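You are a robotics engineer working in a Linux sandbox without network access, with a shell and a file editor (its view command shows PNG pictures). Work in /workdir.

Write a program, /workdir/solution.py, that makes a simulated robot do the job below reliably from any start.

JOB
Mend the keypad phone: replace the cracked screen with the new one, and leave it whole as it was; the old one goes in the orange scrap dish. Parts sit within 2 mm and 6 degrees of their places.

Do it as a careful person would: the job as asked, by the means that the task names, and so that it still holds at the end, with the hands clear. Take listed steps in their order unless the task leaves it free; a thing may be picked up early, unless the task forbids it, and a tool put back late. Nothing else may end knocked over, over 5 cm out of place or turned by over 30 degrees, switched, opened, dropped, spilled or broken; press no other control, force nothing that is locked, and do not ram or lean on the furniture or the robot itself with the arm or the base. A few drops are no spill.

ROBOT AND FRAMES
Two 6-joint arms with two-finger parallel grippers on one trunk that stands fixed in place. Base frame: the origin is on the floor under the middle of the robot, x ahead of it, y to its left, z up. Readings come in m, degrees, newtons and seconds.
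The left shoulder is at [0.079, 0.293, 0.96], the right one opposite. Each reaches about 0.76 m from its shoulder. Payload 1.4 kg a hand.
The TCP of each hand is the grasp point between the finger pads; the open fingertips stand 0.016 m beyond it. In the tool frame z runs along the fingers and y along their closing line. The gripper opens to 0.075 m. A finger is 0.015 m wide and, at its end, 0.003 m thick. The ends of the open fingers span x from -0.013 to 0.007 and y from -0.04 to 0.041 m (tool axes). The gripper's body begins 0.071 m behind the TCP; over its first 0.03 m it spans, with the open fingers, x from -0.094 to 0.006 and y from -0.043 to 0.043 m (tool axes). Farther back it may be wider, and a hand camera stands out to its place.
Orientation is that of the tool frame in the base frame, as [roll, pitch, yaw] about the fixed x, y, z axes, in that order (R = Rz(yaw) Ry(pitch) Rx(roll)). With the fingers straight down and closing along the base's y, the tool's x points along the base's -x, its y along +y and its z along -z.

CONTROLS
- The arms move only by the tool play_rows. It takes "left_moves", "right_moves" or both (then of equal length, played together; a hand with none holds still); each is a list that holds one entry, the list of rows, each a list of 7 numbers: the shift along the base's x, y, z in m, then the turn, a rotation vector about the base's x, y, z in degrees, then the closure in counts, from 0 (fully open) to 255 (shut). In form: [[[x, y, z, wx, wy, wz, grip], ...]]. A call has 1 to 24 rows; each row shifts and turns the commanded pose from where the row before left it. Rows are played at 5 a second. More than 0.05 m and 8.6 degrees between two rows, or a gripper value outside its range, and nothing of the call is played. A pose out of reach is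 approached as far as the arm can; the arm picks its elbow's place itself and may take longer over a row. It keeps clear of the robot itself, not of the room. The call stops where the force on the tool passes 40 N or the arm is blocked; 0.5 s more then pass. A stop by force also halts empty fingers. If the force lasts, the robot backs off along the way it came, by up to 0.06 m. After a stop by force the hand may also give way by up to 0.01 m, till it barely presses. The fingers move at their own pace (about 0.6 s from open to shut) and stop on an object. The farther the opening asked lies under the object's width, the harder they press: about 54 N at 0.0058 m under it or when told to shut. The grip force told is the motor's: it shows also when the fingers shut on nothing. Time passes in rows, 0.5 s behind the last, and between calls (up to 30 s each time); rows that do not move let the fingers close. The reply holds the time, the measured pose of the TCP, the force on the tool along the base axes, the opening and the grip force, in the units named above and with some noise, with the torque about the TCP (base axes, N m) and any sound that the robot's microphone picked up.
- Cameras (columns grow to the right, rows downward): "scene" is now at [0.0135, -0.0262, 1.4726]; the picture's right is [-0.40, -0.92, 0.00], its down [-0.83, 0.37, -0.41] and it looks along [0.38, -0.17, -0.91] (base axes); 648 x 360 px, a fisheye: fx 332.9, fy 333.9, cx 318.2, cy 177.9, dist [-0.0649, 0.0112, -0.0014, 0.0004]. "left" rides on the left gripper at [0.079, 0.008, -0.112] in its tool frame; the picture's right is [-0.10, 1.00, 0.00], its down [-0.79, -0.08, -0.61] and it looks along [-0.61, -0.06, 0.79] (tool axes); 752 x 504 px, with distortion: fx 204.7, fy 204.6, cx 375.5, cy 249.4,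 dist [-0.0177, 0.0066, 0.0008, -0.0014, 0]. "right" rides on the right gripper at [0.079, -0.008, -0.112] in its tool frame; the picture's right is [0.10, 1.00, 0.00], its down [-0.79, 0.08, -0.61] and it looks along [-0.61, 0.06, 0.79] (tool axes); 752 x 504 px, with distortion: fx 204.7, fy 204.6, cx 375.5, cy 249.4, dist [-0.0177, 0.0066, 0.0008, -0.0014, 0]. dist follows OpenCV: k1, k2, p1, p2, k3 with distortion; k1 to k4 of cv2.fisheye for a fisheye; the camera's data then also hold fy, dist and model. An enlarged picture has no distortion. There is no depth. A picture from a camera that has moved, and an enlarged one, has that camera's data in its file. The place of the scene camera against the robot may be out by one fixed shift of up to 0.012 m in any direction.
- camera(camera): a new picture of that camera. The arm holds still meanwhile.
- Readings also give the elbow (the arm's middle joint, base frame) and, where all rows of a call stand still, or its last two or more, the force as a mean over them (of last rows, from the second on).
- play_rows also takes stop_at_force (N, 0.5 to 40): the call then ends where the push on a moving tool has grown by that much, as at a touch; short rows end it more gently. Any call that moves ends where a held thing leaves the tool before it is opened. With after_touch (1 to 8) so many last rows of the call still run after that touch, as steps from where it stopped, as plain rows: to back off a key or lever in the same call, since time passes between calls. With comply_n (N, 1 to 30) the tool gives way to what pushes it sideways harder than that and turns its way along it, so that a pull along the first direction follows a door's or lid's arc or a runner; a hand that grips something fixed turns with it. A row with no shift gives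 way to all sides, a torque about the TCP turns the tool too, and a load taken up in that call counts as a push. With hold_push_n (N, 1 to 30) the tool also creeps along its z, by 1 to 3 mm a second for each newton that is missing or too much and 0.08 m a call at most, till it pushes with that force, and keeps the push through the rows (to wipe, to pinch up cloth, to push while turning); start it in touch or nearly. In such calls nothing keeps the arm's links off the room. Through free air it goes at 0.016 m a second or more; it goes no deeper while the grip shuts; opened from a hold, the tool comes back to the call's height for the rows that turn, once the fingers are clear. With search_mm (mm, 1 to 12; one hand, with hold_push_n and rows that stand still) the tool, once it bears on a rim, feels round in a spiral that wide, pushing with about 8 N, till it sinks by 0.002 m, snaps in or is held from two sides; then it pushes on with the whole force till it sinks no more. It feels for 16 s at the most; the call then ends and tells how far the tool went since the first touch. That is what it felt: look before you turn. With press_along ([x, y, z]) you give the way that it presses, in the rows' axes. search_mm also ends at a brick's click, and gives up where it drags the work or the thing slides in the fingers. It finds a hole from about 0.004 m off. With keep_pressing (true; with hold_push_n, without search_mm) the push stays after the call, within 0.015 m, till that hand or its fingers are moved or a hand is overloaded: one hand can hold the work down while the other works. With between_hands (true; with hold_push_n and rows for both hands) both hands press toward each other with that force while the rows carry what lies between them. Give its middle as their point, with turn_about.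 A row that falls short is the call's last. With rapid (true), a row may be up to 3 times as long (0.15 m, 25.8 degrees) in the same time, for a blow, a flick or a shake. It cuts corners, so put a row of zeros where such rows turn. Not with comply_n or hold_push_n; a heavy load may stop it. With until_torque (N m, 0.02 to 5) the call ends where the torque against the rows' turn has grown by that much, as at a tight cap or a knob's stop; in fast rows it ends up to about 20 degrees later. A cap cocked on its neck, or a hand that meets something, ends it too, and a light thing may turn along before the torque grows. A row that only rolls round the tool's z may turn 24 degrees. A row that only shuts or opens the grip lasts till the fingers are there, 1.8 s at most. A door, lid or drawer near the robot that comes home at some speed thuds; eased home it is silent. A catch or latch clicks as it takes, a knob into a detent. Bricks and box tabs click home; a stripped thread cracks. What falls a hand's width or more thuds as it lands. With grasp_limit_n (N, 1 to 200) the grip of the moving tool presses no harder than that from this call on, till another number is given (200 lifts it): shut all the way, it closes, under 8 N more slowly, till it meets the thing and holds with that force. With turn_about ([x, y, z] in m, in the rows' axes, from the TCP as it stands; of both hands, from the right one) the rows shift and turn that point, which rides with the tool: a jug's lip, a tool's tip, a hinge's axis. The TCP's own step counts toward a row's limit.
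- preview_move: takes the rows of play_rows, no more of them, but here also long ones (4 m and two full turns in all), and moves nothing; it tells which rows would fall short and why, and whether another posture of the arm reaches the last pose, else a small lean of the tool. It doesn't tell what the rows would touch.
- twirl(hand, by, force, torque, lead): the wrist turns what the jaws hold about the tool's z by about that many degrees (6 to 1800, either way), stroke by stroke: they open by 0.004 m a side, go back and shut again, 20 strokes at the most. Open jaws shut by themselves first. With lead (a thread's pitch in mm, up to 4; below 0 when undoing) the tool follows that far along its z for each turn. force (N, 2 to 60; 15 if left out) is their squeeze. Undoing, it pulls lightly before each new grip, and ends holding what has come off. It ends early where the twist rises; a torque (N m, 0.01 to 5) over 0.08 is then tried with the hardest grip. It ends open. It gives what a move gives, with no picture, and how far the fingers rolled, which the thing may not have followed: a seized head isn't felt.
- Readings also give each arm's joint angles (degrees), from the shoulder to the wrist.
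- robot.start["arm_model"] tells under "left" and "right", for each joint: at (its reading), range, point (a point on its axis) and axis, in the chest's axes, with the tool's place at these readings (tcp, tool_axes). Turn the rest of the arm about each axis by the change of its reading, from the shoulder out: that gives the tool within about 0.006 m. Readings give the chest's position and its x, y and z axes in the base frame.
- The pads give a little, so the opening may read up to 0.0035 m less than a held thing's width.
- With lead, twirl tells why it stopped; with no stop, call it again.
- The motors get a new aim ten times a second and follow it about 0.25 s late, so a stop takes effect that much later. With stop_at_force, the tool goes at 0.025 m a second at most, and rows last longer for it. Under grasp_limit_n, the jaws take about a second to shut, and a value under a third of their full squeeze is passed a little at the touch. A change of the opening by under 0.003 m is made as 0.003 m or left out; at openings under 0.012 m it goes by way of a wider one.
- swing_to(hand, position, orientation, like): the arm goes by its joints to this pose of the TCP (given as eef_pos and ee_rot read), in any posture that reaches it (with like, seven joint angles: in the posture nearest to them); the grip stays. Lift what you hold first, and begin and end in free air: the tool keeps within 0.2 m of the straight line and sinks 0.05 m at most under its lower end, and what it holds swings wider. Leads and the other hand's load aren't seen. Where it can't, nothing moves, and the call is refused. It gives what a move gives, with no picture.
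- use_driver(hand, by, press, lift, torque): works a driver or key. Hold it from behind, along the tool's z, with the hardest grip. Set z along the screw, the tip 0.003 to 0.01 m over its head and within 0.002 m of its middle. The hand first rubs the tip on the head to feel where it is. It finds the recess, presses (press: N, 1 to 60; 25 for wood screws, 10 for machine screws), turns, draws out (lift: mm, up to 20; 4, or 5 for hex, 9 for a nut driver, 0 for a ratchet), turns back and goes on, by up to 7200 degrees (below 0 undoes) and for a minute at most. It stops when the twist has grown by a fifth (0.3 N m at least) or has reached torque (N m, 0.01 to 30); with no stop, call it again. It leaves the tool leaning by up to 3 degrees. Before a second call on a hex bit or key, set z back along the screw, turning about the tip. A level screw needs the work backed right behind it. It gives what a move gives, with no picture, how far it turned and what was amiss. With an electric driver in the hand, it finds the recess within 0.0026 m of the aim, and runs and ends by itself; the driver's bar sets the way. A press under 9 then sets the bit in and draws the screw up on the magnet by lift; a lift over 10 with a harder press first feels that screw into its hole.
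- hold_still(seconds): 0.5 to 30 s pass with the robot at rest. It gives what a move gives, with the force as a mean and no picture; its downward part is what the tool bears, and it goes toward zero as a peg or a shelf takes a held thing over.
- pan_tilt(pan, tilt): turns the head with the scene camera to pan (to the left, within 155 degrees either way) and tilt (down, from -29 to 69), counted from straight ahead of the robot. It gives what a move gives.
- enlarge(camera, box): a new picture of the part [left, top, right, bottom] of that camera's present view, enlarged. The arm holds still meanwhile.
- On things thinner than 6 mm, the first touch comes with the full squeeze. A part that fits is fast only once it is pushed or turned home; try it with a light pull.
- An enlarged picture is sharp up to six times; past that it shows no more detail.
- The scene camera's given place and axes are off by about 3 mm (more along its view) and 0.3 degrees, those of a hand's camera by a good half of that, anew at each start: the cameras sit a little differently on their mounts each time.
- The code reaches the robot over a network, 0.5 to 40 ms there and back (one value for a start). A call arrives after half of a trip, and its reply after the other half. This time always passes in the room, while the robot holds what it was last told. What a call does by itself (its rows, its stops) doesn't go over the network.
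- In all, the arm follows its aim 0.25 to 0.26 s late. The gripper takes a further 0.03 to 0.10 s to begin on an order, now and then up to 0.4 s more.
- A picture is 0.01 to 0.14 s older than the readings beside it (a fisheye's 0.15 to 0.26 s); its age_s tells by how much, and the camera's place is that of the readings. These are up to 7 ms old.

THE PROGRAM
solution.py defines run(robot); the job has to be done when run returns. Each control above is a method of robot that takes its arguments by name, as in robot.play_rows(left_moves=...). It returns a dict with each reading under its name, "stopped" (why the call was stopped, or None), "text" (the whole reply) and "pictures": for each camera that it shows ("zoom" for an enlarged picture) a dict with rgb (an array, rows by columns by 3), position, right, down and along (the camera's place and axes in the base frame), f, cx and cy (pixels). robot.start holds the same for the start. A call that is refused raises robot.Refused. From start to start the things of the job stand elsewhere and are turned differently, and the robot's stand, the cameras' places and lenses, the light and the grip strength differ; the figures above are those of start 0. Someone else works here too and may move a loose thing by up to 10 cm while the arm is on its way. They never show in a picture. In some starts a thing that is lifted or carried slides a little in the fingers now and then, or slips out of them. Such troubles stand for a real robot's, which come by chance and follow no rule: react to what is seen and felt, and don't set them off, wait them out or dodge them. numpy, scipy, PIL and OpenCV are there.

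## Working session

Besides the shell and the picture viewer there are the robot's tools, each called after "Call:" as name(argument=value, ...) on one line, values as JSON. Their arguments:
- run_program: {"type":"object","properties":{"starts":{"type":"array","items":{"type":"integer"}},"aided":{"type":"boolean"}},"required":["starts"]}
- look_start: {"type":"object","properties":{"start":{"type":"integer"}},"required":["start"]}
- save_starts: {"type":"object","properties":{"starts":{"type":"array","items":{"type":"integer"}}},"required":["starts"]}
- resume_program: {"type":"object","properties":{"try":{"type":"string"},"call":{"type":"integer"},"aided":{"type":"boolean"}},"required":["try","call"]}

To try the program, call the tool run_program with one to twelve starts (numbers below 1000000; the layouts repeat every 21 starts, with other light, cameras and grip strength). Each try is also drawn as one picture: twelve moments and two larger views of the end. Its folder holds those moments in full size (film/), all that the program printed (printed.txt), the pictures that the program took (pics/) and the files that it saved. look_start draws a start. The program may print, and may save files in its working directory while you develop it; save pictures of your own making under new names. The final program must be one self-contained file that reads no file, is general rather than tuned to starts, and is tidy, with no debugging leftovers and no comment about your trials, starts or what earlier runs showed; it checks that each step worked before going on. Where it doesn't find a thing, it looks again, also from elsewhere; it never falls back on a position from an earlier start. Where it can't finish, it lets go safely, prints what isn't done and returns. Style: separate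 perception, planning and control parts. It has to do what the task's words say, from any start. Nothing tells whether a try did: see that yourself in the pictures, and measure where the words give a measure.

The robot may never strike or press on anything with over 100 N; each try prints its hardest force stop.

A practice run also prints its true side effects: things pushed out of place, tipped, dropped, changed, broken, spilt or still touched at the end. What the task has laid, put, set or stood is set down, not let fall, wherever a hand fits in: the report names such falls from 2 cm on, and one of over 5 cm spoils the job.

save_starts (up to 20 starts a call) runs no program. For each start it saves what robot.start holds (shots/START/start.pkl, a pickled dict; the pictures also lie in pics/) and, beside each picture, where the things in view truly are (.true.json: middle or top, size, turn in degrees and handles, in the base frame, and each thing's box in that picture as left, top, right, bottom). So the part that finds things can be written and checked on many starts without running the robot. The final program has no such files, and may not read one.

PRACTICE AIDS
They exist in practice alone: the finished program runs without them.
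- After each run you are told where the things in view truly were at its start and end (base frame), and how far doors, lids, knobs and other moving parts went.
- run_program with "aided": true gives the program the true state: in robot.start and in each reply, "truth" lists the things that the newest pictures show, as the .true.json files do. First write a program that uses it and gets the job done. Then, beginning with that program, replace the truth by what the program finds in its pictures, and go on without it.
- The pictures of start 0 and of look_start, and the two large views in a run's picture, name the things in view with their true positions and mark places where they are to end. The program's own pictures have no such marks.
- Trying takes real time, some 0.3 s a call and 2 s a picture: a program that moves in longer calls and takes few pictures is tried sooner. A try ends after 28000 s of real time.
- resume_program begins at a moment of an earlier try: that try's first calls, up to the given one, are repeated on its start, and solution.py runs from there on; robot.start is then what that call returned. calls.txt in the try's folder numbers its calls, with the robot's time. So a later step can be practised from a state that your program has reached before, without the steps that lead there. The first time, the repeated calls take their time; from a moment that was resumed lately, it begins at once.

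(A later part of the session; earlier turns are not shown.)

```bash
cd /workdir; cat src/d_bench.py src/e_planning.py
```

```text
# ======================================================================================
# Perception: what lies where on the bench
# ======================================================================================

SEEN, FOUND = 0.6, 0.64         # the match that a thing needs at its known place, and in a search
GREY_LIMIT = 24                 # the strength of colour up to which a thing counts as grey
REST_HEIGHTS = (0, 7, 14, 31)   # the table, the vise's plate, the mat's blocks, the phone
TILTS = ((0, 0), (-20, 0), (20, 0), (0, -14), (0, 14))
MAP_HALF, MAP_CELL = 130, 2.0


def box_around(points, lens, smallest):
    """The part of a camera's picture that covers points given in its frame."""
    slope = np.hypot(points[:, 0], points[:, 1]) / np.maximum(points[:, 2], 1)
    spread = np.arctan(slope) if lens["model"] == "fisheye" else slope
    pixels = lens["f"] * unit(points[:, :2]) * np.c_[spread] + (lens["cx"], lens["cy"])
    size = np.array(lens["rgb"].shape[1::-1])
    low, high = np.clip([pixels.min(axis=0), pixels.max(axis=0)], 0, size - 1)
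    half = np.minimum(np.maximum((high - low) / 2, smallest / 2), size / 2 - 1)
    middle = np.clip((low + high) / 2, half, size - 1 - half)
    return [int(value) for value in np.r_[middle - half, middle + half]]


def square(T, span):
    return apply(T, list(itertools.product((-span, span), (-span, span), (0,))))


class Shot:
    """One picture, with the pose of what carried the camera and the camera's mount on it."""

    def __init__(self, view, carrier, mount=np.eye(4)):
        self.view, self.carrier, self.mount = view, carrier, mount

    @property
    def camera(self):
        return self.carrier @ self.mount

    def camera_for(self, thing):
        """The camera's pose in the frame in which the thing's pose is given."""
        return self.mount if thing.held else self.camera

    def seen(self, thing):
        return inverse(self.camera_for(thing)) @ thing.pose

    def dulled(self, factor, without=()):
        """A copy of the shot in which only strong edges show, and some things are left out."""
        view = copy.copy(self.view)
        view.lab, view.clear = view.lab / factor, view.clear.copy()
        for thing in without:
            view.hide(apply(self.seen(thing), thing.shape.corners))
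        return Shot(view, self.carrier, self.mount)

    def face_of(self, thing, image, half, cell):
        """An image of this shot as it falls on the middle of a thing's top."""
        return self.view.from_above(image, self.seen(thing) @ flat(z=thing.shape.size[2]), half, cell)

    def fit(self, thing, others=(), method=adjust):
        """A copy of the thing at the pose that fits the picture; the others may hide parts of it."""
        hiding = [(other.shape, self.seen(other)) for other in others]
        T, match = method(self.view, thing.shape, self.seen(thing), thing.slack, hiding)
        return replace(thing, pose=self.camera_for(thing) @ T, match=match)

    def refine(self, thing, others=()):
        return self.fit(thing, others, adjust_thoroughly)

    def find(self, thing, span, cell, turns, lifts, count=3, others=()):
        """Fitted copies of a thing at its pose and at the likeliest poses around, the best first."""
        trials = candidates(self.view, self.camera_for(thing), thing.shape, thing.pose, span, cell, turns, lifts, count)
        fits = [self.fit(replace(thing, pose=T), others) for T in [thing.pose] + trials]
        return sorted(fits, key=lambda fit: -fit.match)


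class Cameras:
    def __init__(self, robot):
        self.robot, self.lenses = robot, dict(robot.start["pictures"])

    def turn_head(self, pan, tilt):
        self.robot.pan_tilt(pan=pan, tilt=tilt)
        self.lenses["scene"] = self.robot.camera(camera="scene")["pictures"]["scene"]

    def from_head(self, points):
        lens = self.lenses["scene"]
        box = box_around(apply(inverse(camera_pose(lens)), points), lens, 100)
        picture = self.robot.enlarge(camera="scene", box=box)["pictures"]["zoom"]
        return Shot(View(picture), camera_pose(picture))

    def from_hand(self, arm, points, hide_hand=True):
        box = box_around(apply(inverse(arm.hand @ arm.mount), points), self.lenses[arm.side], 120)
        view = View(self.robot.enlarge(camera=arm.side, box=box)["pictures"]["zoom"])
        for hull in hand_hulls(arm.opening) if hide_hand else ():
            view.hide(apply(inverse(arm.mount), hull))
        return Shot(view, arm.hand, arm.mount)


def is_cracked(shot, screen):
    """Cracks show as fine bright lines in the otherwise smooth glass."""
    glass = shot.face_of(screen, shot.view.lab[..., 0].copy(), 50, 0.25)
    lines = (glass - cv2.medianBlur(cv2.GaussianBlur(glass, (0, 0), 2), 5)) > 4
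    return lines[shot.face_of(screen, shot.view.clear, 50, 0.25) > 0].mean() > 0.02


def colour_of(shot, thing):
    """The typical lightness and the mean strength of colour of a thing's top."""
    top = shot.face_of(thing, shot.view.lab, 7, 2)
    return np.median(top[..., 0]), np.linalg.norm(top[..., 1:], axis=2).mean()


def scan_table(shot, thing, span):
    """The best fit for a thing that lies flat somewhere about its pose."""
    turns = range(-90, 90, int(300 / thing.shape.radius))
    fits = shot.find(replace(thing, slack=(9, 9, 2, 1, 1, 9)), span, 1.5, turns, (0,), 6)
    return max((shot.refine(fit) for fit in fits[:4]), key=lambda fit: fit.match)


def scan_for_part(shot, name, last, table, span, known):
    """The best fit for a part that may lie askew on something and, if it is a screen, on its face."""
    def merit(fit):
        shown = shot.face_of(fit, masked.view.clear, 7, 2).mean() > 0.7
        if not shown or shape is SCREEN and colour_of(shot, fit)[1] > GREY_LIMIT:
            return 0.0
        return fit.match - 0.1 * (fit.shape is SCREEN_BACK) - 0.002 * slant_of(fit.pose)

    def right_way_up(fit):
        return replace(fit, shape=SCREEN_BACK if shape is SCREEN and colour_of(shot, fit)[0] > 72 else shape)

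    shape = PARTS[name].shape
    if shape is SCREEN:
        dullness, turns, looks = 6, range(-90, 90, 9), [(GLASS, SCREEN), (SCREEN_BACK, SCREEN_BACK)]
    else:
        dullness, turns, looks = 3, range(-180, 180, 5), [(shape, shape)]
    bold, masked = shot.dulled(dullness), shot.dulled(dullness, known)
    start = flat(*last[:2, 3], table, yaw_of(last))
    fits = [bold.fit(Thing(name, fine, T @ twist((0, 0, 0, *tilt, 0)), (6, 6, 4, 10, 8, 6)))
            for rough, fine in looks
            for T in [last] + candidates(masked.view, shot.camera, rough, start, span, 2, turns, REST_HEIGHTS, 10)
            for tilt in TILTS]
    best = max((bold.refine(right_way_up(fit)) for fit in sorted(fits, key=merit)[-10:]), key=merit)
    return replace(best, match=merit(best))


def open_table(shot, vise, half, cell):
    """A map, about the vise, of the bare table top: smooth ground that borders on the vise."""
    plane = (inverse(shot.camera) @ vise, half, cell)
    top = cv2.GaussianBlur(shot.view.from_above(shot.view.lab, *plane), (0, 0), 1.0)
    slope = np.linalg.norm([cv2.Sobel(top, -1, *order, scale=1 / 8) for order in ((1, 0), (0, 1))], axis=(0, 3))
    smooth = (slope < 1.8) & (shot.view.from_above(shot.view.clear, *plane) > 0)
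    labels = cv2.connectedComponents(smooth.astype(np.uint8), connectivity=4)[1]
    y, x = np.abs(np.mgrid[-half:half + 1, -half:half + 1]) * cell
    beyond_vise = np.maximum(x - VISE.solids[0, 0, 1], y - VISE.solids[0, 1, 1])
    around = labels[(beyond_vise > 8) & (beyond_vise < 25) & smooth]
    table = (labels == np.bincount(around).argmax()).astype(np.uint8)
    return cv2.morphologyEx(table, cv2.MORPH_CLOSE, np.ones((5, 5), np.uint8))


class Missed(Exception):
    """A step did not have its effect."""


class Lost(Missed):
    """A thing is not where it was expected."""

    def __init__(self, name, how="is not where it was expected"):
        super().__init__(f"the {name} {how}")
        self.name = name


class Bench:
    """What is known about the things; every look brings it up to date."""

    WORK_AREA = flat(480, 50, 750)
    HEAD_POSES = ((10, 58), (-20, 55), (35, 55), (0, 40))

    def __init__(self, robot):
        self.cameras = Cameras(robot)
        self.vise, self.table, self.things = None, None, {}
        self.seated = ["cracked screen", "frame", "cover"]

    def phone(self, under=None):
        """The vise with the phone's uppermost layer, as far as that shows under a given part."""
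        shape = VISE
        if under is None or not PARTS[under].snaps:
            if "frame" not in self.seated:
                shape = shape.joined(BOARD, (0, 0, 0))
            for name in self.seated[-1:]:
                shape = shape.joined(PARTS[name].shape, PARTS[name].seat[:3, 3])
        return Thing("phone", shape, self.vise, (8, 8, 8, 4, 4, 4))

    def survey(self):
        """Find the phone, the mat and the dish with the head's camera."""
        for head in self.HEAD_POSES:
            self.cameras.turn_head(*head)
            shot = self.cameras.from_head(square(self.WORK_AREA if self.vise is None else self.vise, 300))
            if self.vise is None and not self.find_phone(shot):
                continue
            for name, shape in (("mat", MAT), ("dish", DISH)):
                if name not in self.things:
                    self.accept(scan_table(shot, Thing(name, shape, self.vise), 290))
            if "mat" in self.things and "dish" in self.things:
                self.things["new screen"] = Thing("new screen", SCREEN, self.things["mat"].pose @ SCREEN_REST)
                return
        raise Missed("the phone, the mat or the dish is not in sight")

    def find_phone(self, shot):
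        guess = Thing("phone", VISE.joined(COVER, PARTS["cover"].seat[:3, 3]), self.WORK_AREA, (9, 9, 30, .3, .3, 9))
        for turns, lifts in ((range(-6, 7, 6), (-25, 0, 25)), (range(-42, 43, 6), range(-100, 101, 25))):
            phone = shot.find(guess, 280, 2, turns, lifts)[0]
            if phone.match > SEEN:
                phone = self.cameras.from_head(square(phone.pose, 90)).find(phone, 10, 1, (0,), (-10, 0, 10), 1)[0]
                self.vise = levelled(phone.pose)
                self.table = open_table(shot, self.vise, MAP_HALF, MAP_CELL)
                for name in self.seated:
                    self.things[name] = Thing(name, PARTS[name].shape, self.vise @ PARTS[name].seat)
                return True
        return False

    def accept(self, fit):
        """Note a thing where a search has found it, if the fit is good enough."""
        if fit.match > FOUND:
            self.things[fit.name] = replace(fit, slack=LOOSE)
        return fit.match > FOUND

    def scan(self, shot, name, span):
        """The best fit for a thing in a wide picture of the place where it was last."""
        if name not in PARTS:
            return scan_table(shot, self.things[name], span)
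        known = [other for other in self.things.values()
                 if other.name in PARTS and other.name not in (name, *self.seated) and not other.held]
        return scan_for_part(shot, name, self.things[name].turned(0).pose, self.vise[2, 3], span, known)

    def calibrate(self, arm):
        """Measure, against a plain background, where the hand's camera sits over the fingertips."""
        mounts = []
        for opening in (60, 46, 32):
            arm.jaws(opening)
            fingers = Thing("fingers", finger_shape(arm.opening), np.eye(4), (2, 2, 2, .2, .2, .2), held=True)
            corners = itertools.product((-3, 25), (-45, 45), (-5, 45))
            fit = self.cameras.from_hand(arm, apply(arm.hand, list(corners)), hide_hand=False).fit(fingers)
            if fit.match > 0.5:
                mounts.append(offset_from(arm.mount, inverse(fit.pose) @ arm.mount))
        if not mounts:
            raise Lost("fingers")
        arm.mount = arm.mount @ twist(np.median(mounts, axis=0))

    def follow(self, shot, name):
        """Bring the pose of a held part up to date."""
        part, others = self.things[name], [self.phone(name)]
        fit = shot.refine(part, others)
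        if fit.match < max(min(part.match - 0.1, 0.75), SEEN):
            slid = shot.refine(shot.find(fit, 20, 0.7, (0,), (-3, 0), 2, others)[0], others)
            fit = slid if slid.match > max(fit.match + 0.08, SEEN) else fit
        if fit.match < 0.35:
            raise Lost(name)
        self.things[name] = fit
        return [fit]

    def sight_grip(self, arm, name):
        """A part as it is seen to lie between the jaws that have just closed on it."""
        thing = self.things[name]
        x, _, z, _, pitch, _ = offset_from(arm.hand, thing.pose)
        shot = self.cameras.from_hand(arm, apply(thing.pose, thing.shape.corners * 1.3))
        gripped = replace(thing, pose=twist((x, 0, z, 0, pitch, 0)), held=True)
        return shot.refine(gripped, [Thing("board", BOARD, self.vise)])

    def sight_load(self, arm, name):
        points = apply(arm.hand @ self.things[name].pose, self.things[name].shape.corners * 1.3)
        self.follow(self.cameras.from_hand(arm, points), name)

    def sight_phone(self, arm, held=None, span=0, close_up=None):
        """Look at the phone, which tells where the hand truly is, and at what the hand holds."""
        points = square(self.vise, 75 + span) if span > 20 else self.view_of_seat(close_up)
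        if held:
            points = np.r_[points, apply(arm.hand @ self.things[held].pose, self.things[held].shape.corners * 1.3)]
        shot = self.cameras.from_hand(arm, points)
        self.place_hand(arm, shot, self.phone(held), span, self.follow(shot, held) if held else [])
        return shot

    def view_of_seat(self, name):
        """The points that a picture has to cover to show how a part lies in the phone."""
        if name and PARTS[name].shape is SCREEN:
            return square(self.vise @ PARTS[name].seat, 36)
        return apply(self.vise, VISE.corners)

    def place_hand(self, arm, shot, phone, span, others):
        """The vise is fixed, so where a picture shows it tells where the hand truly is."""
        fit = None if span else shot.refine(phone, others)
        if span or fit.match < SEEN:
            span = max(span, 12)
            turns, lifts = np.linspace(-0.2, 0.2, 3) * span, np.linspace(-0.4, 0.4, 5) * span
            fit = shot.refine(shot.find(phone, span, 1.0 + span / 60, turns, lifts, 3, others)[0], others)
        if fit.match < 0.45:
            raise Lost("phone")
        arm.correct(self.vise @ inverse(fit.pose) @ arm.hand)
        shot.carrier = arm.hand

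    def take_as_seated(self, arm, name):
        """Check that a part lies flat in its seat and, if so, count it to the phone."""
        seat = self.vise @ PARTS[name].seat
        part = replace(self.things[name], pose=seat)
        shot, phone = self.cameras.from_hand(arm, self.view_of_seat(name)), self.phone(name)
        self.place_hand(arm, shot, phone, 0, [part])
        part = shot.refine(part, [phone])
        if part.match < 0.8:
            part = shot.refine(shot.find(part, 8, 1, (0,), (0, 3), 2, [phone])[0], [phone])
        self.things[name] = part
        log("seated", name, part.match, offset_from(seat, part.pose))
        if part.match > 0.5 and within(offset_from(seat, part.pose), (1.5, 1.2, 1.5, 2.5, 2, 1.5)):
            self.seated.append(name)
        return name in self.seated

    def shows_keypad(self, arm):
        """Whether grey keys, and not the green board, show in the cover's window."""
        keypad = Thing("keypad", KEYPAD, self.vise @ PARTS["frame"].seat @ flat(*KEYPAD_IN_FRAME))
        log("keypad", colour_of(self.sight_phone(arm), keypad))
        return colour_of(self.sight_phone(arm), keypad)[1] < GREY_LIMIT

    def on_phone(self, name):
        return not self.things[name].held and self.things[name].pose[2, 3] > self.vise[2, 3] + 25

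    def in_pocket(self, name):
        return PARTS[name].shape is SCREEN and within(
            offset_from(self.vise @ PARTS[name].seat, self.things[name].pose)[:3], 3)

    def in_dish(self, name):
        return within(offset_from(self.things["dish"].pose @ DISH_FLOOR, self.things[name].pose)[:3], (24, 20, 7))

    def sight(self, arm, name, held=None, span=14):
        """Look closely at a thing near its known place."""
        thing = self.things[name]
        if name in self.seated:
            shot = self.sight_phone(arm, held, span, None if span else name)
            seated = replace(thing, pose=self.vise @ PARTS[name].seat, slack=(.5, .5, .1, .1, .1, .5))
            fit = shot.fit(seated, [Thing("board", BOARD, self.vise)])
        else:
            points = square(thing.pose, thing.shape.radius + span)
            shot = self.cameras.from_hand(arm, np.r_[points, square(arm.hand, 30)])
            others = self.follow(shot, held) if held else []
            if not self.on_phone(name):
                others.append(self.phone())
            fit = None if span else shot.refine(thing, others)
            if span or fit.match < SEEN:
                span = max(span, 8)
                fit = shot.find(thing, span, 1, (-5, 0, 5), np.linspace(-0.8, 0.8, 7) * span, 3, others)[0]
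                fit = shot.refine(fit, others)
            if fit.match < 0.5 or name == "new screen" and is_cracked(shot, fit):
                raise Lost(name)
        self.things[name] = replace(fit, slack=LOOSE)
        return shot



# ======================================================================================
# Planning: grips, heights and places
# ======================================================================================

STEEPEST = 30       # the most that the fingers may lean toward the robot
CLEARANCE = 16      # over the phone's top, for all that is carried
HAND_CAMERA = (-74, 0, 128)
EASY_REACH = 525    # on the table, from the shoulder
STAND_FRONT = 215   # a hand's camera that comes nearer than this may meet the robot's stand


def leaning(lean):
    return twist((0, 0, 0, 0, -lean, 0))


def elbow_at(chain, hand):
    """How far an arm's elbow is bent at a pose; 0 if that is unsafe, out of reach or at a joint's limit."""
    if apply(hand, HAND_CAMERA)[0] < STAND_FRONT or slant_of(hand) > STEEPEST + 10:
        return 0
    angles, miss = chain.solve(hand, chain.zero)
    return angles[2] if miss < 0.5 and np.all((angles > chain.low + 5) & (angles < chain.high - 5)) else 0


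def least_bend(chain, places, lean):
    return min(elbow_at(chain, raised(place, height) @ leaning(lean)) for place in places for height in (0, 25))


def best_lean(chain, places):
    """The smallest lean that keeps the elbow well bent at all places: a stretched arm trembles."""
    bends = {}
    for lean in range(4, STEEPEST + 1, 2):
        bends[lean] = least_bend(chain, places, lean)
        if bends[lean] > 72:
            break
    return max(bends, key=bends.get)


def reaches(chain, places, bend=42):
    """Whether an arm reaches all the places with the lean that the farthest of them needs."""
    return least_bend(chain, places, max(best_lean(chain, [place]) for place in places)) > bend


def drawn_in(chain, hand):
    """A pose of the hand, brought as much nearer to the shoulder as the arm needs to reach it."""
    inward = unit((chain.points[0] - hand[:3, 3]) * (1, 1, 0))
    poses = (flat(*step * inward) @ hand for step in range(0, 100, 10))
    return next((T for T in poses if elbow_at(chain, T) > 25), hand)


def grip_on(part, lean):
    """The hand's pose in the frame of a part."""
    return flat(part.heel, 0, np.mean(part.bite)) @ leaning(lean)


def with_lean(chain, place):
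    """The hand's pose at a place, leaning as far as the arm needs it to."""
    return place @ leaning(best_lean(chain, [place]))


def carrying_height(bench):
    return bench.vise[2, 3] + bench.phone().shape.corners[:, 2].max() + CLEARANCE


def crowding(bench, name, points):
    """How deep, taken together, points lie in the things around a part."""
    depth = 0
    for thing in [bench.phone(), *bench.things.values()]:
        if thing.name != name and not thing.held:
            local, solids = apply(inverse(thing.pose), points)[:, None], thing.shape.solids
            depth += np.minimum(local - solids[..., 0], solids[..., 1] - local).min(axis=2).clip(0, 2).sum()
    return depth


def handiest_side(bench, name, chains):
    """A loose screen, described from the side where a hand has most room and the best view of it."""
    def cost(side, chain):
        hand = side.pose @ grip_on(PARTS[name], best_lean(chain, [side.pose]))
        fingers = [(x, way * (side.shape.size[1] / 2 + y), z) for way in (1, -1)
                   for x, y, z in itertools.product((0, 6, 12), (1, 3, 5, 7, 9), range(-2, 40, 4))]
        eye = inverse(hand @ flat(*HAND_CAMERA))
        hidden = hidden_by(VISE, eye @ bench.vise, apply(eye @ side.pose, side.shape.corners[1::2]), 0).sum()
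        return (crowding(bench, name, apply(hand, fingers)) + 6 * hidden ** 2 + 3 * bool(side.turn)
                + 500 * (not reaches(chain, [side.pose], 25)))

    sides = [bench.things[name].turned(turn) for turn in (0, 90, -90, 180)]
    log("sides", [[round(cost(side, chain)) for chain in chains] for side in sides])
    return min(sides, key=lambda side: min(cost(side, chain) for chain in chains))


def free_places(bench, name, chain):
    """Places on the bare table with room for a part and the fingers, the handiest first."""
    free = bench.table.copy()
    for thing in bench.things.values():
        if thing.name != name and not thing.held:
            cells = apply(inverse(bench.vise) @ thing.pose, thing.shape.corners)[:, :2] / MAP_CELL + MAP_HALF
            cv2.fillConvexPoly(free, cv2.convexHull(np.round(cells).astype(np.int32)), 0)
    room = cv2.distanceTransform(np.pad(free[1:-1, 1:-1], 1), cv2.DIST_L2, 3) * MAP_CELL
    length, width, _ = bench.things[name].shape.size / 2
    points = [(x, y, 0) for x in np.linspace(-length, length, 9) for y in (-width, 0, width)]
    points += [(x, y, 0) for x in (-5, 15) for y in (-width - 10, width + 10)]
    places, yaws = [], np.array([0, -45, -90]) * np.sign(chain.points[0, 1])
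    for x, y, yaw in itertools.product(range(-180, 61, 6), range(-180, 181, 6), yaws):
        place = flat(x, y, 0, yaw)
        column, row = np.clip(apply(place, points)[:, :2] / MAP_CELL + MAP_HALF, 0, 2 * MAP_HALF).astype(int).T
        margin = room[row, column].min()
        if margin > 3:
            place = bench.vise @ place
            stretch = max(np.linalg.norm(place[:2, 3] - chain.points[0, :2]) - EASY_REACH, 0)
            places.append((min(margin, 16) - 0.06 * np.hypot(x, y) - 0.01 * abs(yaw) - 0.15 * stretch, place))
    return [place for _, place in sorted(places, key=lambda item: -item[0])]


def spot_in_dish(chain, dish):
    """The handiest pose for a screen in the dish's frame, or None if the arm reaches none."""
    spots = [DISH_FLOOR @ flat(yaw=side + turn) for side in (0, 90, 180, 270) for turn in (-15, 0, 15)]
    spots = [spot for spot in spots if abs(yaw_of(dish @ spot)) < 75 and reaches(chain, [dish @ spot])]
    return max(spots, key=lambda spot: least_bend(chain, [dish @ spot], STEEPEST), default=None)
```

```bash
cd /workdir; cat src/f_control.py src/g_skills.py
```

```text
# ======================================================================================
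# Control: one soft arm
# ======================================================================================

# The hand's frame: x ahead, z up along the fingers, the origin midway between the fingertips' heels.
HAND_IN_TOOL = pose(np.diag([-1.0, 1, -1]), (5.5, 0, 15.5))
WIDEST = 75.0


def tool_pose(reply, side):
    rotation = Rotation.from_euler("xyz", reply[f"{side}_ee_rot"], degrees=True).as_matrix()
    return pose(rotation, 1000 * np.array(reply[f"{side}_eef_pos"]))


class Chain:
    """The kinematics of an arm."""

    def __init__(self, start, side):
        model = start["arm_model"][side]
        chest = pose(np.array(start["chest axes"]).T, 1000 * np.array(start["chest position"]))
        self.used = np.linalg.norm(model["axis"], axis=1) > 0.5
        self.zero = np.array(model["at"])[self.used]
        self.low, self.high = np.array(model["range"])[self.used].T
        self.points = apply(chest, 1000 * np.array(model["point"])[self.used])
        self.axes = unit(np.array(model["axis"])[self.used] @ chest[:3, :3].T)
        tool = chest @ pose(np.array(model["tool_axes"]).T, 1000 * np.array(model["tcp"]))
        self.home = pose(Rotation.from_matrix(tool[:3, :3]).as_matrix(), tool[:3, 3]) @ HAND_IN_TOOL
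        self.shift = np.zeros(3)

    def forward(self, angles, tip=np.eye(4)):
        """The pose of a frame that rides with the hand, and its motion per degree of each joint."""
        T, points, axes = np.eye(4), [], []
        for axis, point, angle in zip(self.axes, self.points, angles - self.zero):
            points.append(apply(T, point))
            axes.append(T[:3, :3] @ axis)
            rotation = rotation_by(axis * angle)
            T = T @ pose(rotation, point - rotation @ point)
        T = T @ self.home @ tip
        jacobian = np.hstack([np.radians(np.cross(axes, T[:3, 3] - points)), axes]).T
        return pose(T[:3, :3], T[:3, 3] + self.shift), jacobian

    def solve(self, goal, angles):
        """The joint angles that bring the hand nearest to a pose, and by how much they miss it."""
        weights = np.array([1, 1, 1, 3, 3, 3])
        for _ in range(50):
            T, jacobian = self.forward(angles)
            miss, jacobian = difference(goal, T) * weights, jacobian * weights[:, None]
            if np.linalg.norm(miss) < 0.005:
                break
            step = np.linalg.solve(jacobian.T @ jacobian + 0.02 * np.eye(6), jacobian.T @ miss)
            angles = np.clip(angles + np.clip(step, -15, 15), self.low, self.high)
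        return angles, np.linalg.norm(miss)


class Friction:
    """Learns by how much each joint's aim must lead it: a steady part and one with the motion."""

    def __init__(self):
        self.lead = np.column_stack([np.zeros(6), (0.27, 0.33, 0.15, 0.15, 0.25, 0.12)])
        self.doubt = np.tile(np.diag([0.3, 0.08]) ** 2, (6, 1, 1))

    def ahead(self, way):
        return self.lead[:, 0] + self.lead[:, 1] * way

    def forget(self):
        self.doubt[:, 0, 0] += 0.5

    def learn(self, way, lead, travel):
        scatter = np.array([0.08, 0.16, 0.4, 0.3, 0.1, 0.1]) * (1 + min(travel, 10) / 10)
        self.doubt[:, 0, 0] += (0.1 * scatter) ** 2 + 0.002 * travel
        for joint in np.flatnonzero(way):
            row = np.array([1, way[joint]])
            spread = self.doubt[joint] @ row
            gain = spread / (row @ spread + scatter[joint] ** 2)
            self.lead[joint] += gain * np.clip(lead[joint] - row @ self.lead[joint], -1, 1)
            self.doubt[joint] -= np.outer(gain, spread)
        self.lead = np.clip(self.lead, (-0.7, 0.05), (0.7, 0.6))


class Interrupted(Exception):
    """The robot ended a move early."""


class Arm:
    """Moves a hand by its joints, making up for their offsets, play, friction and softness."""

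    PLAY = np.array([0.13, 0, 0, 0, 0.05, 0.03])
    SCATTER = np.array([0.05, 0.07, 0.13, 0.12, 0.07, 0.06])
    STIFFNESS = np.radians([80e3, 80e3, 80e3, 30e3, 20e3, 20e3]) * np.radians(1)
    DOUBT = np.array([2, 2, 2, 2, 2, 2, 6, 6, 6]) ** 2     # of the joints' offsets and the base's shift
    HELD_UP = 22    # friction and weight alone do not keep the hand this far from its goal

    def __init__(self, robot, side):
        self.robot, self.side = robot, side
        self.chain, self.friction = Chain(robot.start, side), Friction()
        hand = tool_pose(robot.start, side) @ HAND_IN_TOOL
        self.mount = inverse(hand) @ camera_pose(robot.start["pictures"][side])
        self.offset, self.play = np.zeros(6), np.zeros(6)
        self.motors = self.chain.zero
        self.read(robot.start)
        self.aim, self.unsent = self.motors, np.zeros(6)
        self.grip, self.heard = 255 * max(0.0, 1 - self.opening / WIDEST), ""

    @property
    def angles(self):
        return self.motors - self.play + self.offset

    @property
    def hand(self):
        return self.chain.forward(self.angles)[0]

    def read(self, reply):
        angles = np.array(reply[f"{self.side}_joint angles"])[self.chain.used]
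        motors, _ = self.chain.solve(flat(*self.chain.shift) @ tool_pose(reply, self.side) @ HAND_IN_TOOL, angles)
        self.play = np.clip(self.play + motors - self.motors, -self.PLAY, self.PLAY)
        self.motors, self.opening = motors, 1000 * reply[f"{self.side}_opening"]

    def correct(self, hand):
        """Take the pose at which a picture shows the hand as the true one."""
        for _ in range(4):
            T, jacobian = self.chain.forward(self.angles)
            effect = np.hstack([jacobian, np.eye(6, 3)])
            spread = effect * self.DOUBT
            change = spread.T @ np.linalg.solve(spread @ effect.T, difference(hand, T))
            self.offset, self.chain.shift = self.offset + change[:6], self.chain.shift + change[6:]

    def error(self, goal, tip):
        return offset_from(goal, self.hand @ tip)

    def rows_to(self, aims):
        """Rows that lead through the aims. The robot takes them in steps of 0.1 mm and 0.01 degrees."""
        tools = [self.chain.forward(aim, inverse(HAND_IN_TOOL))[0] for aim in [self.aim, *aims]]
        rows = []
        for before, after in zip(tools, tools[1:]):
            motion = difference(after, before)
            count = 1 + int(max(np.linalg.norm(motion[:3]) / 45, np.linalg.norm(motion[3:]) / 8))
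            for _ in range(count):
                due = self.unsent + motion / count
                step = np.r_[due[:3].round(1), due[3:].round(2)]
                self.unsent = due - step
                rows.append([*(step[:3] / 1000).tolist(), *step[3:].tolist(), float(self.grip)])
        return rows

    def play_aims(self, aims, **options):
        """Command the joint angles one after the other, as a rule in one row each."""
        rows = self.rows_to(aims)
        for first in range(0, len(rows), 24):
            reply = self.robot.play_rows(**{f"{self.side}_moves": [rows[first:first + 24]]}, **options)
            self.read(reply)
            self.heard += str(reply.get("heard", ""))
            if reply["stopped"] or "out of reach" in reply["text"]:
                self.aim = self.slack_aim()
                self.friction.forget()
                raise Interrupted(reply["stopped"] or "out of reach")
        self.aim = aims[-1]

    def glide(self, knots, way, speed):
        """Pass through a row of joint angles and come to a soft stop, each joint from its given way."""
        def aim(share):
            angles = [np.interp(share, np.linspace(0, 1, len(knots)), joint) for joint in np.transpose(knots)]
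            return angles - self.offset + self.friction.ahead(way) - 0.2 * way * (1 - share)

        goal = self.chain.forward(knots[-1])[0]
        length, turn = np.linalg.norm(difference(goal, self.hand).reshape(2, 3), axis=1)
        times = np.linspace(0, 1, max(7, int(9 * max(length / speed, turn / 30)) + 2))[1:]
        self.play_aims([aim(1 - (1 - t) ** 3 * (1 + 3 * t)) for t in times])
        miss = np.linalg.norm(difference(goal, self.hand)[:3])
        log("  end", self.side, length, miss)
        if miss > self.HELD_UP:
            raise Interrupted("something holds the hand up")
        if miss < 4 + 0.15 * length:    # or else it may have touched something
            self.friction.learn(way, self.aim - self.motors + self.play, np.abs(knots[-1] - knots[0]).max())

    def move(self, goal, speed=100):
        """Take the hand to a pose in a straight line."""
        knots, origin = [self.angles], self.hand
        motion = difference(goal, origin)
        for share in np.linspace(0, 1, int(np.linalg.norm(motion) / 20) + 2)[1:]:
            angles, miss = self.chain.solve(moved(origin, motion * share), knots[-1])
            if miss > 2:
                raise Interrupted("out of reach")
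            knots.append(angles)
        self.glide(knots, np.sign(np.round(knots[-1] - knots[-2], 1)), speed)

    def correction(self, goal, tip, tolerance):
        """A small change of only those joints that gain more than their scatter costs."""
        T, jacobian = self.chain.forward(self.angles, tip)
        weights = np.kron(np.eye(2), goal[:3, :3].T) / np.reshape(tolerance, (6, 1))
        miss, jacobian = weights @ difference(goal, T), weights @ jacobian
        options = []
        for chosen in map(np.array, itertools.product((0, 1), repeat=6)):
            used = jacobian * chosen
            change = np.linalg.solve(used.T @ used + 0.02 * np.eye(6), used.T @ miss)
            cost = np.sum((miss - used @ change) ** 2) + 0.5 * np.sum((used * self.SCATTER) ** 2)
            options.append((cost if chosen.any() else np.inf, change))
        return min(options, key=lambda option: option[0])[1]

    def creep(self, goal, tip, tolerance):
        """Go so slowly that the arm's own tremor lets a part find its way into its place."""
        change = self.correction(goal, tip, tolerance)
        start = self.angles - self.offset + self.friction.ahead(np.clip(change / 0.2, -1, 1))
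        self.play_aims([start + share * change for share in np.linspace(0, 1, 24)])

    def settle(self, goal, tip, tolerance, tries=4):
        """Nudge, by the motors' readings, until a frame of the hand is at its goal."""
        for _ in range(tries):
            change = self.correction(goal, tip, tolerance)
            self.glide([self.angles, self.angles + change], np.sign(change), 30)
            if within(self.error(goal, tip), tolerance):
                break

    def bearing(self, goal, tip, down, sideways=(0, 0)):
        """The aim with which a frame of the hand, held up at its goal, pushes with a force."""
        force = np.r_[sideways, -down]
        angles = self.chain.solve(goal @ inverse(tip), self.angles)[0]
        lever = unit(force) @ self.chain.forward(angles, tip)[1][:3]
        give = np.linalg.norm(force) * lever / self.STIFFNESS
        return angles - self.offset + self.friction.ahead(np.tanh(lever)) + give

    def shift_aim(self, aim, speed=25):
        motion = difference(self.chain.forward(aim)[0], self.chain.forward(self.aim)[0])
        rows = 2 + int(5 * np.linalg.norm(motion) / speed)
        self.play_aims(np.linspace(self.aim, aim, rows + 1)[1:])

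    def slack_aim(self):
        """The aim at which the joints rest where they are, without any pull."""
        return self.motors - self.play + self.friction.ahead(0)

    def relax(self):
        self.shift_aim(self.slack_aim(), 60)

    def jaws(self, opening, force=200):
        self.grip = 255 * float(np.clip(1 - opening / WIDEST, 0, 1))
        self.play_aims([self.aim], grasp_limit_n=force)


# ======================================================================================
# Control: what a hand can do
# ======================================================================================


class Hand:
    """Picks, carries, sets down and inserts parts with one arm, guided by its camera."""

    RESTS = {"left": flat(260, 360, 1015) @ leaning(8), "right": flat(260, -300, 1015) @ leaning(8)}

    def __init__(self, robot, side, bench):
        self.arm, self.bench, self.held = Arm(robot, side), bench, None
        self.at_work = self.calibrated = False

    @property
    def load(self):
        """The pose of the held part in the hand's frame."""
        return self.bench.things[self.held].pose

    def can_bring(self, name, place, bend=42):
        """Whether the arm can take a part to a place with the grip that it has, or with a new one."""
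        if self.held:
            return least_bend(self.arm.chain, [place @ inverse(self.load)], 0) > 30
        return reaches(self.arm.chain, [self.bench.things[name].pose, place], bend)

    # ---- getting about

    def rise(self, height):
        if self.arm.hand[2, 3] < height - 3:
            self.arm.move(drawn_in(self.arm.chain, raised(self.arm.hand, height - self.arm.hand[2, 3])), 60)

    def retract(self):
        if self.at_work:
            self.rise(carrying_height(self.bench) + 25)
        self.arm.move(self.RESTS[self.arm.side], 200)
        self.at_work = False

    def come_in(self, place):
        """Come in high over a place and learn from the phone where the hand truly is."""
        chain = self.arm.chain
        self.arm.move(drawn_in(chain, with_lean(chain, flat(*place[:2, 3], self.bench.vise[2, 3] + 100))), 200)
        self.bench.sight_phone(self.arm, span=40)
        self.at_work = True

    def travel(self, goal):
        """Take the hand to a pose, by a way that clears the things on the bench."""
        arm, height = self.arm, carrying_height(self.bench)
        if self.held:
            lowest = apply(goal @ self.load, self.bench.things[self.held].shape.corners)[:, 2].min()
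            height += max(goal[2, 3] - lowest, 0)
        else:
            height += 10
        if not within(difference(goal, arm.hand), (12, 12, np.inf, 10, 10, 10)):
            self.rise(height)
            if goal[2, 3] < height - 3:
                arm.move(raised(goal, height - goal[2, 3]))
        arm.move(goal)

    def align(self, goal, tip, tolerance):
        if not within(self.arm.error(goal, tip), tolerance):
            self.arm.settle(goal, tip, tolerance)

    def calibrate(self):
        self.travel(with_lean(self.arm.chain, self.bench.things["mat"].pose @ flat(-80, 10, 45)))
        self.bench.sight(self.arm, "mat")
        self.bench.calibrate(self.arm)
        self.calibrated = True

    # ---- taking a part

    def approach(self, name, onward):
        """Hover over a part. Returns a grip on it that also suits the place where it is to go."""
        arm, bench = self.arm, self.bench
        for _ in range(3):
            grip = grip_on(PARTS[name], best_lean(arm.chain, [bench.things[name].pose, onward]))
            self.travel(raised(bench.things[name].pose @ grip, 28))
            bench.sight(arm, name)
            if within(arm.error(raised(bench.things[name].pose, 28), inverse(grip)), 12):
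                break
        return grip

    def pick(self, name, onward):
        arm, bench, part = self.arm, self.bench, PARTS[name]
        _, width, height = bench.things[name].shape.size
        by_touch = bench.in_pocket(name) or not self.calibrated
        gape = width + (3 if bench.in_pocket(name) else 9)
        over = flat(z=height - np.mean(part.bite) + 3)
        arm.jaws(gape)
        grip = self.approach(name, onward)
        tip = inverse(grip)
        for _ in range(5):
            arm.move(bench.things[name].pose @ over @ grip, 40)
            bench.sight(arm, name, span=0)
            goal = bench.things[name].pose
            if by_touch:
                self.align(goal @ over, tip, (1.5, 0.6, 1.5, 0.7, 2, 1.5))
                arm.creep(goal, tip, (1, 0.3, 0.6, 0.7, 2, 1.5))
                arm.shift_aim(arm.bearing(goal, tip, 1.5))
            else:
                self.align(goal, tip, (1.5, 1.2, 0.5, 0.7, 2, 1.5))
                arm.relax()
            arm.jaws(0, part.squeeze)
            if self.feels(name):
                gripped = bench.sight_grip(arm, name)
                bite = inverse(gripped.pose)[2, 3]
                log("grip", name, arm.opening, bite, offset_from(goal, arm.hand)[2], gripped.match)
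                if part.bite[0] < bite < part.bite[1] or not self.calibrated:
                    return self.lift(gripped)
            arm.jaws(gape)
        raise Missed(f"the jaws got no good grip on the {name}")

    def feels(self, name):
        return -2.5 < self.arm.opening - self.bench.things[name].shape.size[1] < 0.7

    def lift(self, gripped):
        """Pull ever harder until the gripped part comes up."""
        arm, bench, name, start = self.arm, self.bench, gripped.name, self.arm.hand
        self.held, bench.things[name] = name, gripped
        if name in bench.seated:
            bench.seated.remove(name)
        for force in (0.1, 2, 4, 7, 11, 16):
            arm.shift_aim(arm.bearing(raised(start, 14), np.eye(4), -force))
            if arm.hand[2, 3] > start[2, 3] + 8:
                return bench.sight_load(arm, name)
        raise Missed(f"the {name} does not come up")

    # ---- putting it down

    def release(self):
        """Open the jaws, and note the part as lying where the hand last had it."""
        things, name = self.bench.things, self.held
        things[name] = replace(things[name], pose=self.arm.hand @ self.load, held=False)
        self.held = None
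        self.arm.jaws(things[name].shape.size[1] + 7)

    def let_go(self):
        arm, name = self.arm, self.held
        arm.relax()
        self.release()
        arm.move(raised(arm.hand, 22), 40)
        self.bench.sight(arm, name, span=8)

    def hold_over(self, place, height):
        self.travel(raised(place, height) @ inverse(self.load))

    def set_down(self, place):
        """Lower the held part until something bears it, and let go."""
        arm, name = self.arm, self.held
        self.hold_over(place, 12)
        self.bench.sight_load(arm, name)
        self.align(raised(place, 8), self.load, (2, 2, 4, 1.5, 1.5, 2))
        arm.creep(place, self.load, (1, 1, 1, 1, 1, 1))
        for depth in (0, 5, 10):
            arm.shift_aim(arm.bearing(raised(place, -depth), self.load, 2.5))
            error = arm.error(place, self.load)
            log("touch", name, error)
            if error[2] > 9:
                raise Missed(f"something is in the way of the {name}")
            if error[2] > -depth - 2.5:
                return self.let_go()
        raise Missed(f"nothing bears the {name}")

    def abandon(self):
        """Lower the held part onto whatever is under it, and let go."""
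        place = self.arm.hand @ self.load
        while place[2, 3] > self.bench.vise[2, 3] - 10 and self.arm.error(place, self.load)[2] < 4:
            place = raised(place, -4)
            self.arm.shift_aim(self.arm.bearing(place, self.load, 1))
        self.let_go()

    def put_on(self, holder, spot, height, back=0):
        """Set the held part down on a spot of the mat or the dish, after a fresh look at that."""
        things = self.bench.things
        self.hold_over(flat(x=-back) @ things[holder].pose @ spot, height)
        self.bench.sight(self.arm, holder, self.held)
        self.set_down(things[holder].pose @ spot)

    # ---- putting it into the phone

    def seen_error(self, goal, point):
        """How far a picture shows a point of the held part to be from its goal on the phone."""
        self.bench.sight_phone(self.arm, self.held, close_up=self.held)
        error = self.arm.error(goal, self.load @ point)
        log("  seen", error, offset_from(self.load, np.eye(4))[[0, 2, 4]], self.bench.things[self.held].match)
        return error

    def line_up(self, place, point, tolerance):
        """Look and correct until a point of the held part hangs just over a place in the phone."""
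        goal = raised(place, PARTS[self.held].entry + 3)
        self.arm.move(goal @ inverse(self.load @ point), 30)
        for _ in range(4):
            if within(self.seen_error(goal, point), tolerance):
                return
            self.arm.settle(goal, self.load @ point, tolerance)

    def lay_in(self, seat):
        """Dip a corner of the screen into the pocket, slide it up to both walls and bring its near edge down."""
        arm, corner = self.arm, seat @ SCREEN_CORNER
        on_corner, on_edge = corner @ twist((0, 0, 0, 3, -4.5, 0.3)), corner @ twist((0, 0, 0, 0, -4.5, 0.3))
        dipped = flat(1.6, 1.4) @ on_corner
        self.line_up(dipped, SCREEN_CORNER, (1, 0.8, 2, 1, 1.5, 0.4))
        tip = self.load @ SCREEN_CORNER
        arm.creep(raised(dipped, -1), tip, (0.3, 0.3, 0.6, 0.8, 0.8, 0.4))
        arm.shift_aim(arm.bearing(dipped, tip, 0.7), 10)
        arm.shift_aim(arm.bearing(on_corner, tip, 0.8, (-2, -1.2)), 10)
        for push in (2, 3, 4):
            arm.shift_aim(arm.bearing(on_edge, tip, 0.8, (-push, -1)), 10)
            log("slide", push)
            x, y, z, *_ = self.seen_error(corner, SCREEN_CORNER)
            if -1.3 < min(x, y) and max(x, y) < 0.1 and z < 0.9:
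                return True
            if min(x, y) < -4:
                break
        return False

    def snap_on(self, seat):
        """Lower the frame or the cover with next to no force and, once it has slipped on, press it home."""
        arm = self.arm
        self.line_up(seat, np.eye(4), (0.5, 0.4, 2, 0.7, 0.7, 0.35))
        for depth in (0.7, 1.5):
            arm.creep(raised(seat, -depth), self.load, (0.3, 0.3, 0.6, 0.8, 0.8, 0.4))
            log("sink")
            if within(self.seen_error(seat, np.eye(4)), (0.7, 0.7, 2.0, 2, 2, 1.2)):
                return self.press_home(seat)
        return False

    def press_home(self, seat):
        arm = self.arm
        arm.heard = ""
        for force in (0.7, 4, 10, 14, 17, 20, 23, 26):
            arm.shift_aim(arm.bearing(seat, self.load, force, PARTS[self.held].draw), 15)
            log("press", force, arm.error(seat, self.load), arm.heard)
            if "snap" in arm.heard:
                return True
        return False

    def insert(self):
        """Put the held part into the phone; tells whether it went in."""
        arm, bench, name = self.arm, self.bench, self.held
        seat = bench.vise @ PARTS[name].seat
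        self.hold_over(seat, carrying_height(bench) - seat[2, 3])
        bench.sight_phone(arm, name, span=12)
        for _ in range(3):
            if self.snap_on(seat) if PARTS[name].snaps else self.lay_in(seat):
                self.let_go()
                return bench.take_as_seated(arm, name)
            arm.relax()
            arm.move(raised(arm.hand, 4), 20)
        return False
```

```bash
cd /workdir; cat src/h_job.py; cat dev/dbg.py; cat dev/sum.sh
```

```text
# ======================================================================================
# The job
# ======================================================================================

class Job:
    def __init__(self, robot):
        self.bench = Bench(robot)
        self.left, self.right = Hand(robot, "left", self.bench), Hand(robot, "right", self.bench)
        self.hand = self.left
        self.steps = [
            ("find the things", self.survey),
            ("check the hand's camera", self.calibrate),
            ("take off the cover", lambda: self.park(self.left, "cover")),
            ("take off the frame", self.rest_frame),
            ("put the cracked screen in the dish", self.scrap_screen),
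            ("put in the new screen", lambda: self.put_back("new screen")),
            ("press the frame back on", lambda: self.put_back("frame")),
            ("press the cover back on", lambda: self.put_back("cover")),
            ("see the keypad in its place", self.check_keypad),
        ]

    def survey(self):
        self.left.retract()
        self.right.retract()
        self.bench.survey()

    def calibrate(self):
        self.use(self.left, self.bench.vise).calibrate()

    def use(self, hand, place):
        """Bring a hand to the bench, with the other one out of its way."""
        if hand is not self.hand:
            self.hand.retract()
        self.hand = hand
        if not hand.at_work:
            hand.come_in(place)
        return hand

    def grasp(self, hand, name, place):
        """Have a part in a hand, with a grip that suits the place where it is to go."""
        if self.use(hand, self.bench.things[name].pose).held is None:
            hand.pick(name, place)
        return hand

    def park(self, hand, name, suits=lambda place: True):
        """Lay a part on the bare table."""
        for place in free_places(self.bench, name, hand.arm.chain)[:600]:
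            if reaches(hand.arm.chain, [place]) and suits(place) and hand.can_bring(name, place, bend=25):
                return self.grasp(hand, name, place).set_down(place)
        raise Missed(f"no place within reach has room for the {name}")

    def helper_for(self, hand, name, place):
        """The hand that has to lay a part on the open table before a hand can take it to a place, if any."""
        thing, other = self.bench.things[name], self.right if hand is self.left else self.left
        if self.bench.on_phone(name):
            return self.left if hand is self.right or thing.turn else None
        if other.held:
            return other
        if not hand.held and not hand.can_bring(name, place, bend=35) and other.can_bring(name, thing.pose, bend=25):
            return other
        return hand if thing.turn else None

    def take(self, hand, name, place):
        """Grasp a part, by way of the open table where it cannot be taken as it lies."""
        things, helper = self.bench.things, self.helper_for(hand, name, place)
        if helper:
            back = flat(yaw=-things[name].turn)
            self.park(helper, name, lambda spot: reaches(hand.arm.chain, [spot @ back, place]))
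            things[name] = things[name].turned(0)
        return self.grasp(hand, name, place)

    def rest_frame(self):
        place = self.bench.things["mat"].pose @ FRAME_REST
        if self.left.can_bring("frame", place):
            self.grasp(self.left, "frame", place).put_on("mat", FRAME_REST, 28, 70)
        else:
            self.park(self.left, "frame")

    def scrap_screen(self):
        name, dish = "cracked screen", self.bench.things["dish"].pose
        for hand in (self.right, self.left) if self.right.held else (self.left, self.right):
            spot = spot_in_dish(hand.arm.chain, dish)
            if spot is not None and not self.bench.in_dish(name):
                self.take(hand, name, dish @ spot).put_on("dish", spot, 35)
                break
        if not self.bench.in_dish(name):
            raise Missed("the cracked screen does not lie in the dish")

    def put_back(self, name):
        """Put a part into the phone. If it does not go in, it is laid aside for a new grip."""
        if self.bench.things[name].turned(0).shape is SCREEN_BACK:
            raise Lost(name, "lies on its face")
        if not self.take(self.left, name, self.bench.vise @ PARTS[name].seat).insert():
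            if self.left.held:
                self.park(self.left, name)
            raise Missed(f"the {name} did not go into its place")

    def check_keypad(self):
        if not self.bench.shows_keypad(self.use(self.left, self.bench.vise).arm):
            raise Missed("the keypad is not in the phone")

    def views_of(self, thing):
        """Wide pictures of a thing's surroundings, from ever new places."""
        bench, hand = self.bench, self.hand
        area = flat(*thing.pose[:2, 3], bench.vise[2, 3])
        if hand.at_work:
            if not hand.held:
                hand.rise(bench.vise[2, 3] + 100)
            yield bench.cameras.from_hand(hand.arm, square(area, 130)), 130
        if not hand.held:
            hand.retract()
        for head in bench.HEAD_POSES[:2]:
            bench.cameras.turn_head(*head)
            yield bench.cameras.from_head(square(area, 160)), 150
        yield bench.cameras.from_head(square(bench.vise, 300)), 290

    def look_for(self, name):
        """Search for a thing; for a part, also look from close by how it can be taken."""
        bench, hand = self.bench, self.hand
        if not any(bench.accept(bench.scan(shot, name, span)) for shot, span in self.views_of(bench.things[name])):
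            raise Lost(name)
        if name in PARTS and not hand.held:
            hand.come_in(bench.things[name].pose)
            bench.accept(bench.scan(bench.cameras.from_hand(hand.arm, square(bench.things[name].pose, 90)), name, 40))
            if PARTS[name].shape is SCREEN:
                bench.things[name] = handiest_side(bench, name, [self.left.arm.chain, self.right.arm.chain])
            log("found", name, bench.things[name].match, offset_from(bench.vise, bench.things[name].pose), bench.things[name].shape.size, len(bench.things[name].shape.edges))

    def recover(self, trouble):
        """Get clear after a mishap and find out how things lie now."""
        hand, bench = self.hand, self.bench
        missing = {trouble.name} & set(bench.things) if isinstance(trouble, Lost) else set()
        hand.arm.relax()
        if hand.held and not hand.feels(hand.held):
            missing.add(hand.held)
            hand.release()
        if hand.at_work:
            hand.rise(carrying_height(bench))
        for name in missing - {hand.held}:
            self.look_for(name)

    def attempt(self, step):
        """Do a step, starting it anew after each mishap; tells whether it got done."""
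        trouble = None
        for _ in range(6):
            try:
                if trouble:
                    self.recover(trouble)
                step()
                return True
            except (Interrupted, Missed) as error:
                trouble = error
                print(f"Trouble: {error}.")
        return False

    def finish(self):
        """Put down what the hand still holds, and take the hand away."""
        hand = self.hand
        self.attempt(lambda: hand.held and self.park(hand, hand.held))
        self.attempt(lambda: hand.held and hand.abandon())
        self.attempt(hand.retract)

    def run(self):
        todo = list(self.steps)
        while todo and self.attempt(todo[0][1]):
            todo.pop(0)
        self.finish()
        print("Not done: " + "; ".join(text for text, _ in todo) + "." if todo else "The phone is mended.")


def run(robot):
    Job(robot).run()

import pickle, time, base64, zlib
np.set_printoptions(precision=2, suppress=True, linewidth=200)
CALLS = [0]
LOG = open('log.txt', 'w')
_print = print
def log(*a): _print('[%d]' % CALLS[0], *[round(x, 2) if isinstance(x, float) else x for x in a], file=LOG, flush=True)
def print(*a): log(*a); _print('[%d]' % CALLS[0], *a)
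class Counted:
    def __init__(s, robot): s._r = robot; s.start = robot.start; s.Refused = robot.Refused; s.last = robot.start
    def __getattr__(s, n):
        f = getattr(s._r, n)
        def g(**k):
            CALLS[0] += 1; s.last = r = f(**k); return r
        return g
SHOTS, META = [], []
def _dump(): _flush(); pickle.dump(META, open('meta.pkl', 'wb'))
_fh, _fd, _fit, _find = Cameras.from_hand, Cameras.from_head, Shot.fit, Shot.find
def _flush():
    while SHOTS:
        sh = SHOTS.pop(0); best = {}
        for t, carrier, T in sh.fits:
            if t.match >= best.get(t.name, (t,))[0].match: best[t.name] = (t, T)
        META.append(dict(call=sh.call, mount=sh.mount, carrier=sh.carrier, f=sh.view.f, centre=sh.view.centre, clear=np.packbits(sh.view.clear), fits={k: (T, t.match, t.held) for k, (t, T) in best.items()}))
        s2 = Shot(sh.view, np.eye(4)); ths = [replace(t, pose=T, held=False) for t, T in best.values()]
        cv2.imwrite('v%03d.jpg' % sh.call, draw(s2, ths, text=str(sh.call))[:, :, ::-1])
def _new(f):
    def g(*a, **k):
        _flush(); sh = f(*a, **k); sh.fits = []; sh.call = CALLS[0]; SHOTS.append(sh); return sh
    return g
Cameras.from_hand, Cameras.from_head = _new(_fh), _new(_fd)
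def _fit2(self, thing, others=(), method=adjust):
    r = _fit(self, thing, others, method)
    if hasattr(self, 'fits'): self.fits.append((r, self.carrier, self.seen(r)))
    return r
Shot.fit = _fit2
def freeze(job):
    bench = job.bench
    d = dict(calls=CALLS[0], steps=job.left_steps, side=job.hand.arm.side, bench=dict(rest={k: v for k, v in bench.__dict__.items() if k not in ('cameras', 'things')}, things={k: (t.pose, t.held, t.match) for k, t in bench.things.items()},
             lenses={k: {a: (b.shape if a == 'rgb' else b) for a, b in v.items()} for k, v in bench.cameras.lenses.items()}),
             hands=[dict(hand={k: v for k, v in h.__dict__.items() if k not in ('arm', 'bench')}, chain=h.arm.chain.__dict__, friction=h.arm.friction.__dict__, arm={k: v for k, v in h.arm.__dict__.items() if k not in ('robot', 'chain', 'friction')}) for h in (job.left, job.right)])
    open('state%03d.txt' % CALLS[0], 'w').write(base64.b64encode(zlib.compress(pickle.dumps(d))).decode())
def thaw(robot, text):
    d = pickle.loads(zlib.decompress(base64.b64decode(text))); CALLS[0] = d['calls']; b = d['bench']
    new = lambda c, dd: (lambda o: (o.__dict__.update(dd), o)[1])(c.__new__(c))
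    lenses = {k: {a: (np.zeros(x) if a == 'rgb' else x) for a, x in v.items()} for k, v in b['lenses'].items()}
    shapes = dict(mat=MAT, dish=DISH, keypad=KEYPAD, **{k: p.shape for k, p in PARTS.items() if k != 'keypad'})
    bench = new(Bench, dict(b['rest'], cameras=new(Cameras, dict(robot=robot, lenses=lenses)),
                            things={k: Thing(k, shapes[k], p, LOOSE, h, m) for k, (p, h, m) in b['things'].items()}))
    hands = {h['arm']['side']: new(Hand, dict(h['hand'], bench=bench, arm=new(Arm, dict(h['arm'], robot=robot, chain=new(Chain, h['chain']), friction=new(Friction, h['friction']))))) for h in d['hands']}
    g = globals(); B, H = Bench, Hand
    g['Bench'], g['Hand'] = (lambda r: bench), (lambda r, side, b: hands[side])
    job = Job(robot); g['Bench'], g['Hand'] = B, H
    job.hand = hands[d['side']]; job.steps = job.steps[len(job.steps) - d['steps']:]
    return job
def run(robot):
    robot = Counted(robot); job = thaw(robot, STATE) if 'STATE' in globals() else Job(robot)
    def wrap(i, text, f):
        def g(*a):
            job.left_steps = n - i; log('==', text, robot.last.get('time_s'))
            if job.bench.vise is not None: freeze(job)
            return f(*a)
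        return g
    n = len(job.steps); job.steps = [(*s[:-1], wrap(i, s[0], s[-1])) for i, s in enumerate(job.steps)]
    try: job.run()
    finally: _dump(); log('cpu', time.process_time())
#!/bin/bash
for r in /workdir/runs/$1_start*; do echo $(basename $r) $(grep -c "\] grip" $r/log.txt) grips, $(grep -c "slide" $r/log.txt) slides, $(grep -c "sink" $r/log.txt) sinks, snaps: $(grep "snap$" $r/log.txt | cut -d' ' -f3 | tr '\n' ' ') presses $(grep -c "press 0.7" $r/log.txt) $(grep cpu $r/log.txt); done
```

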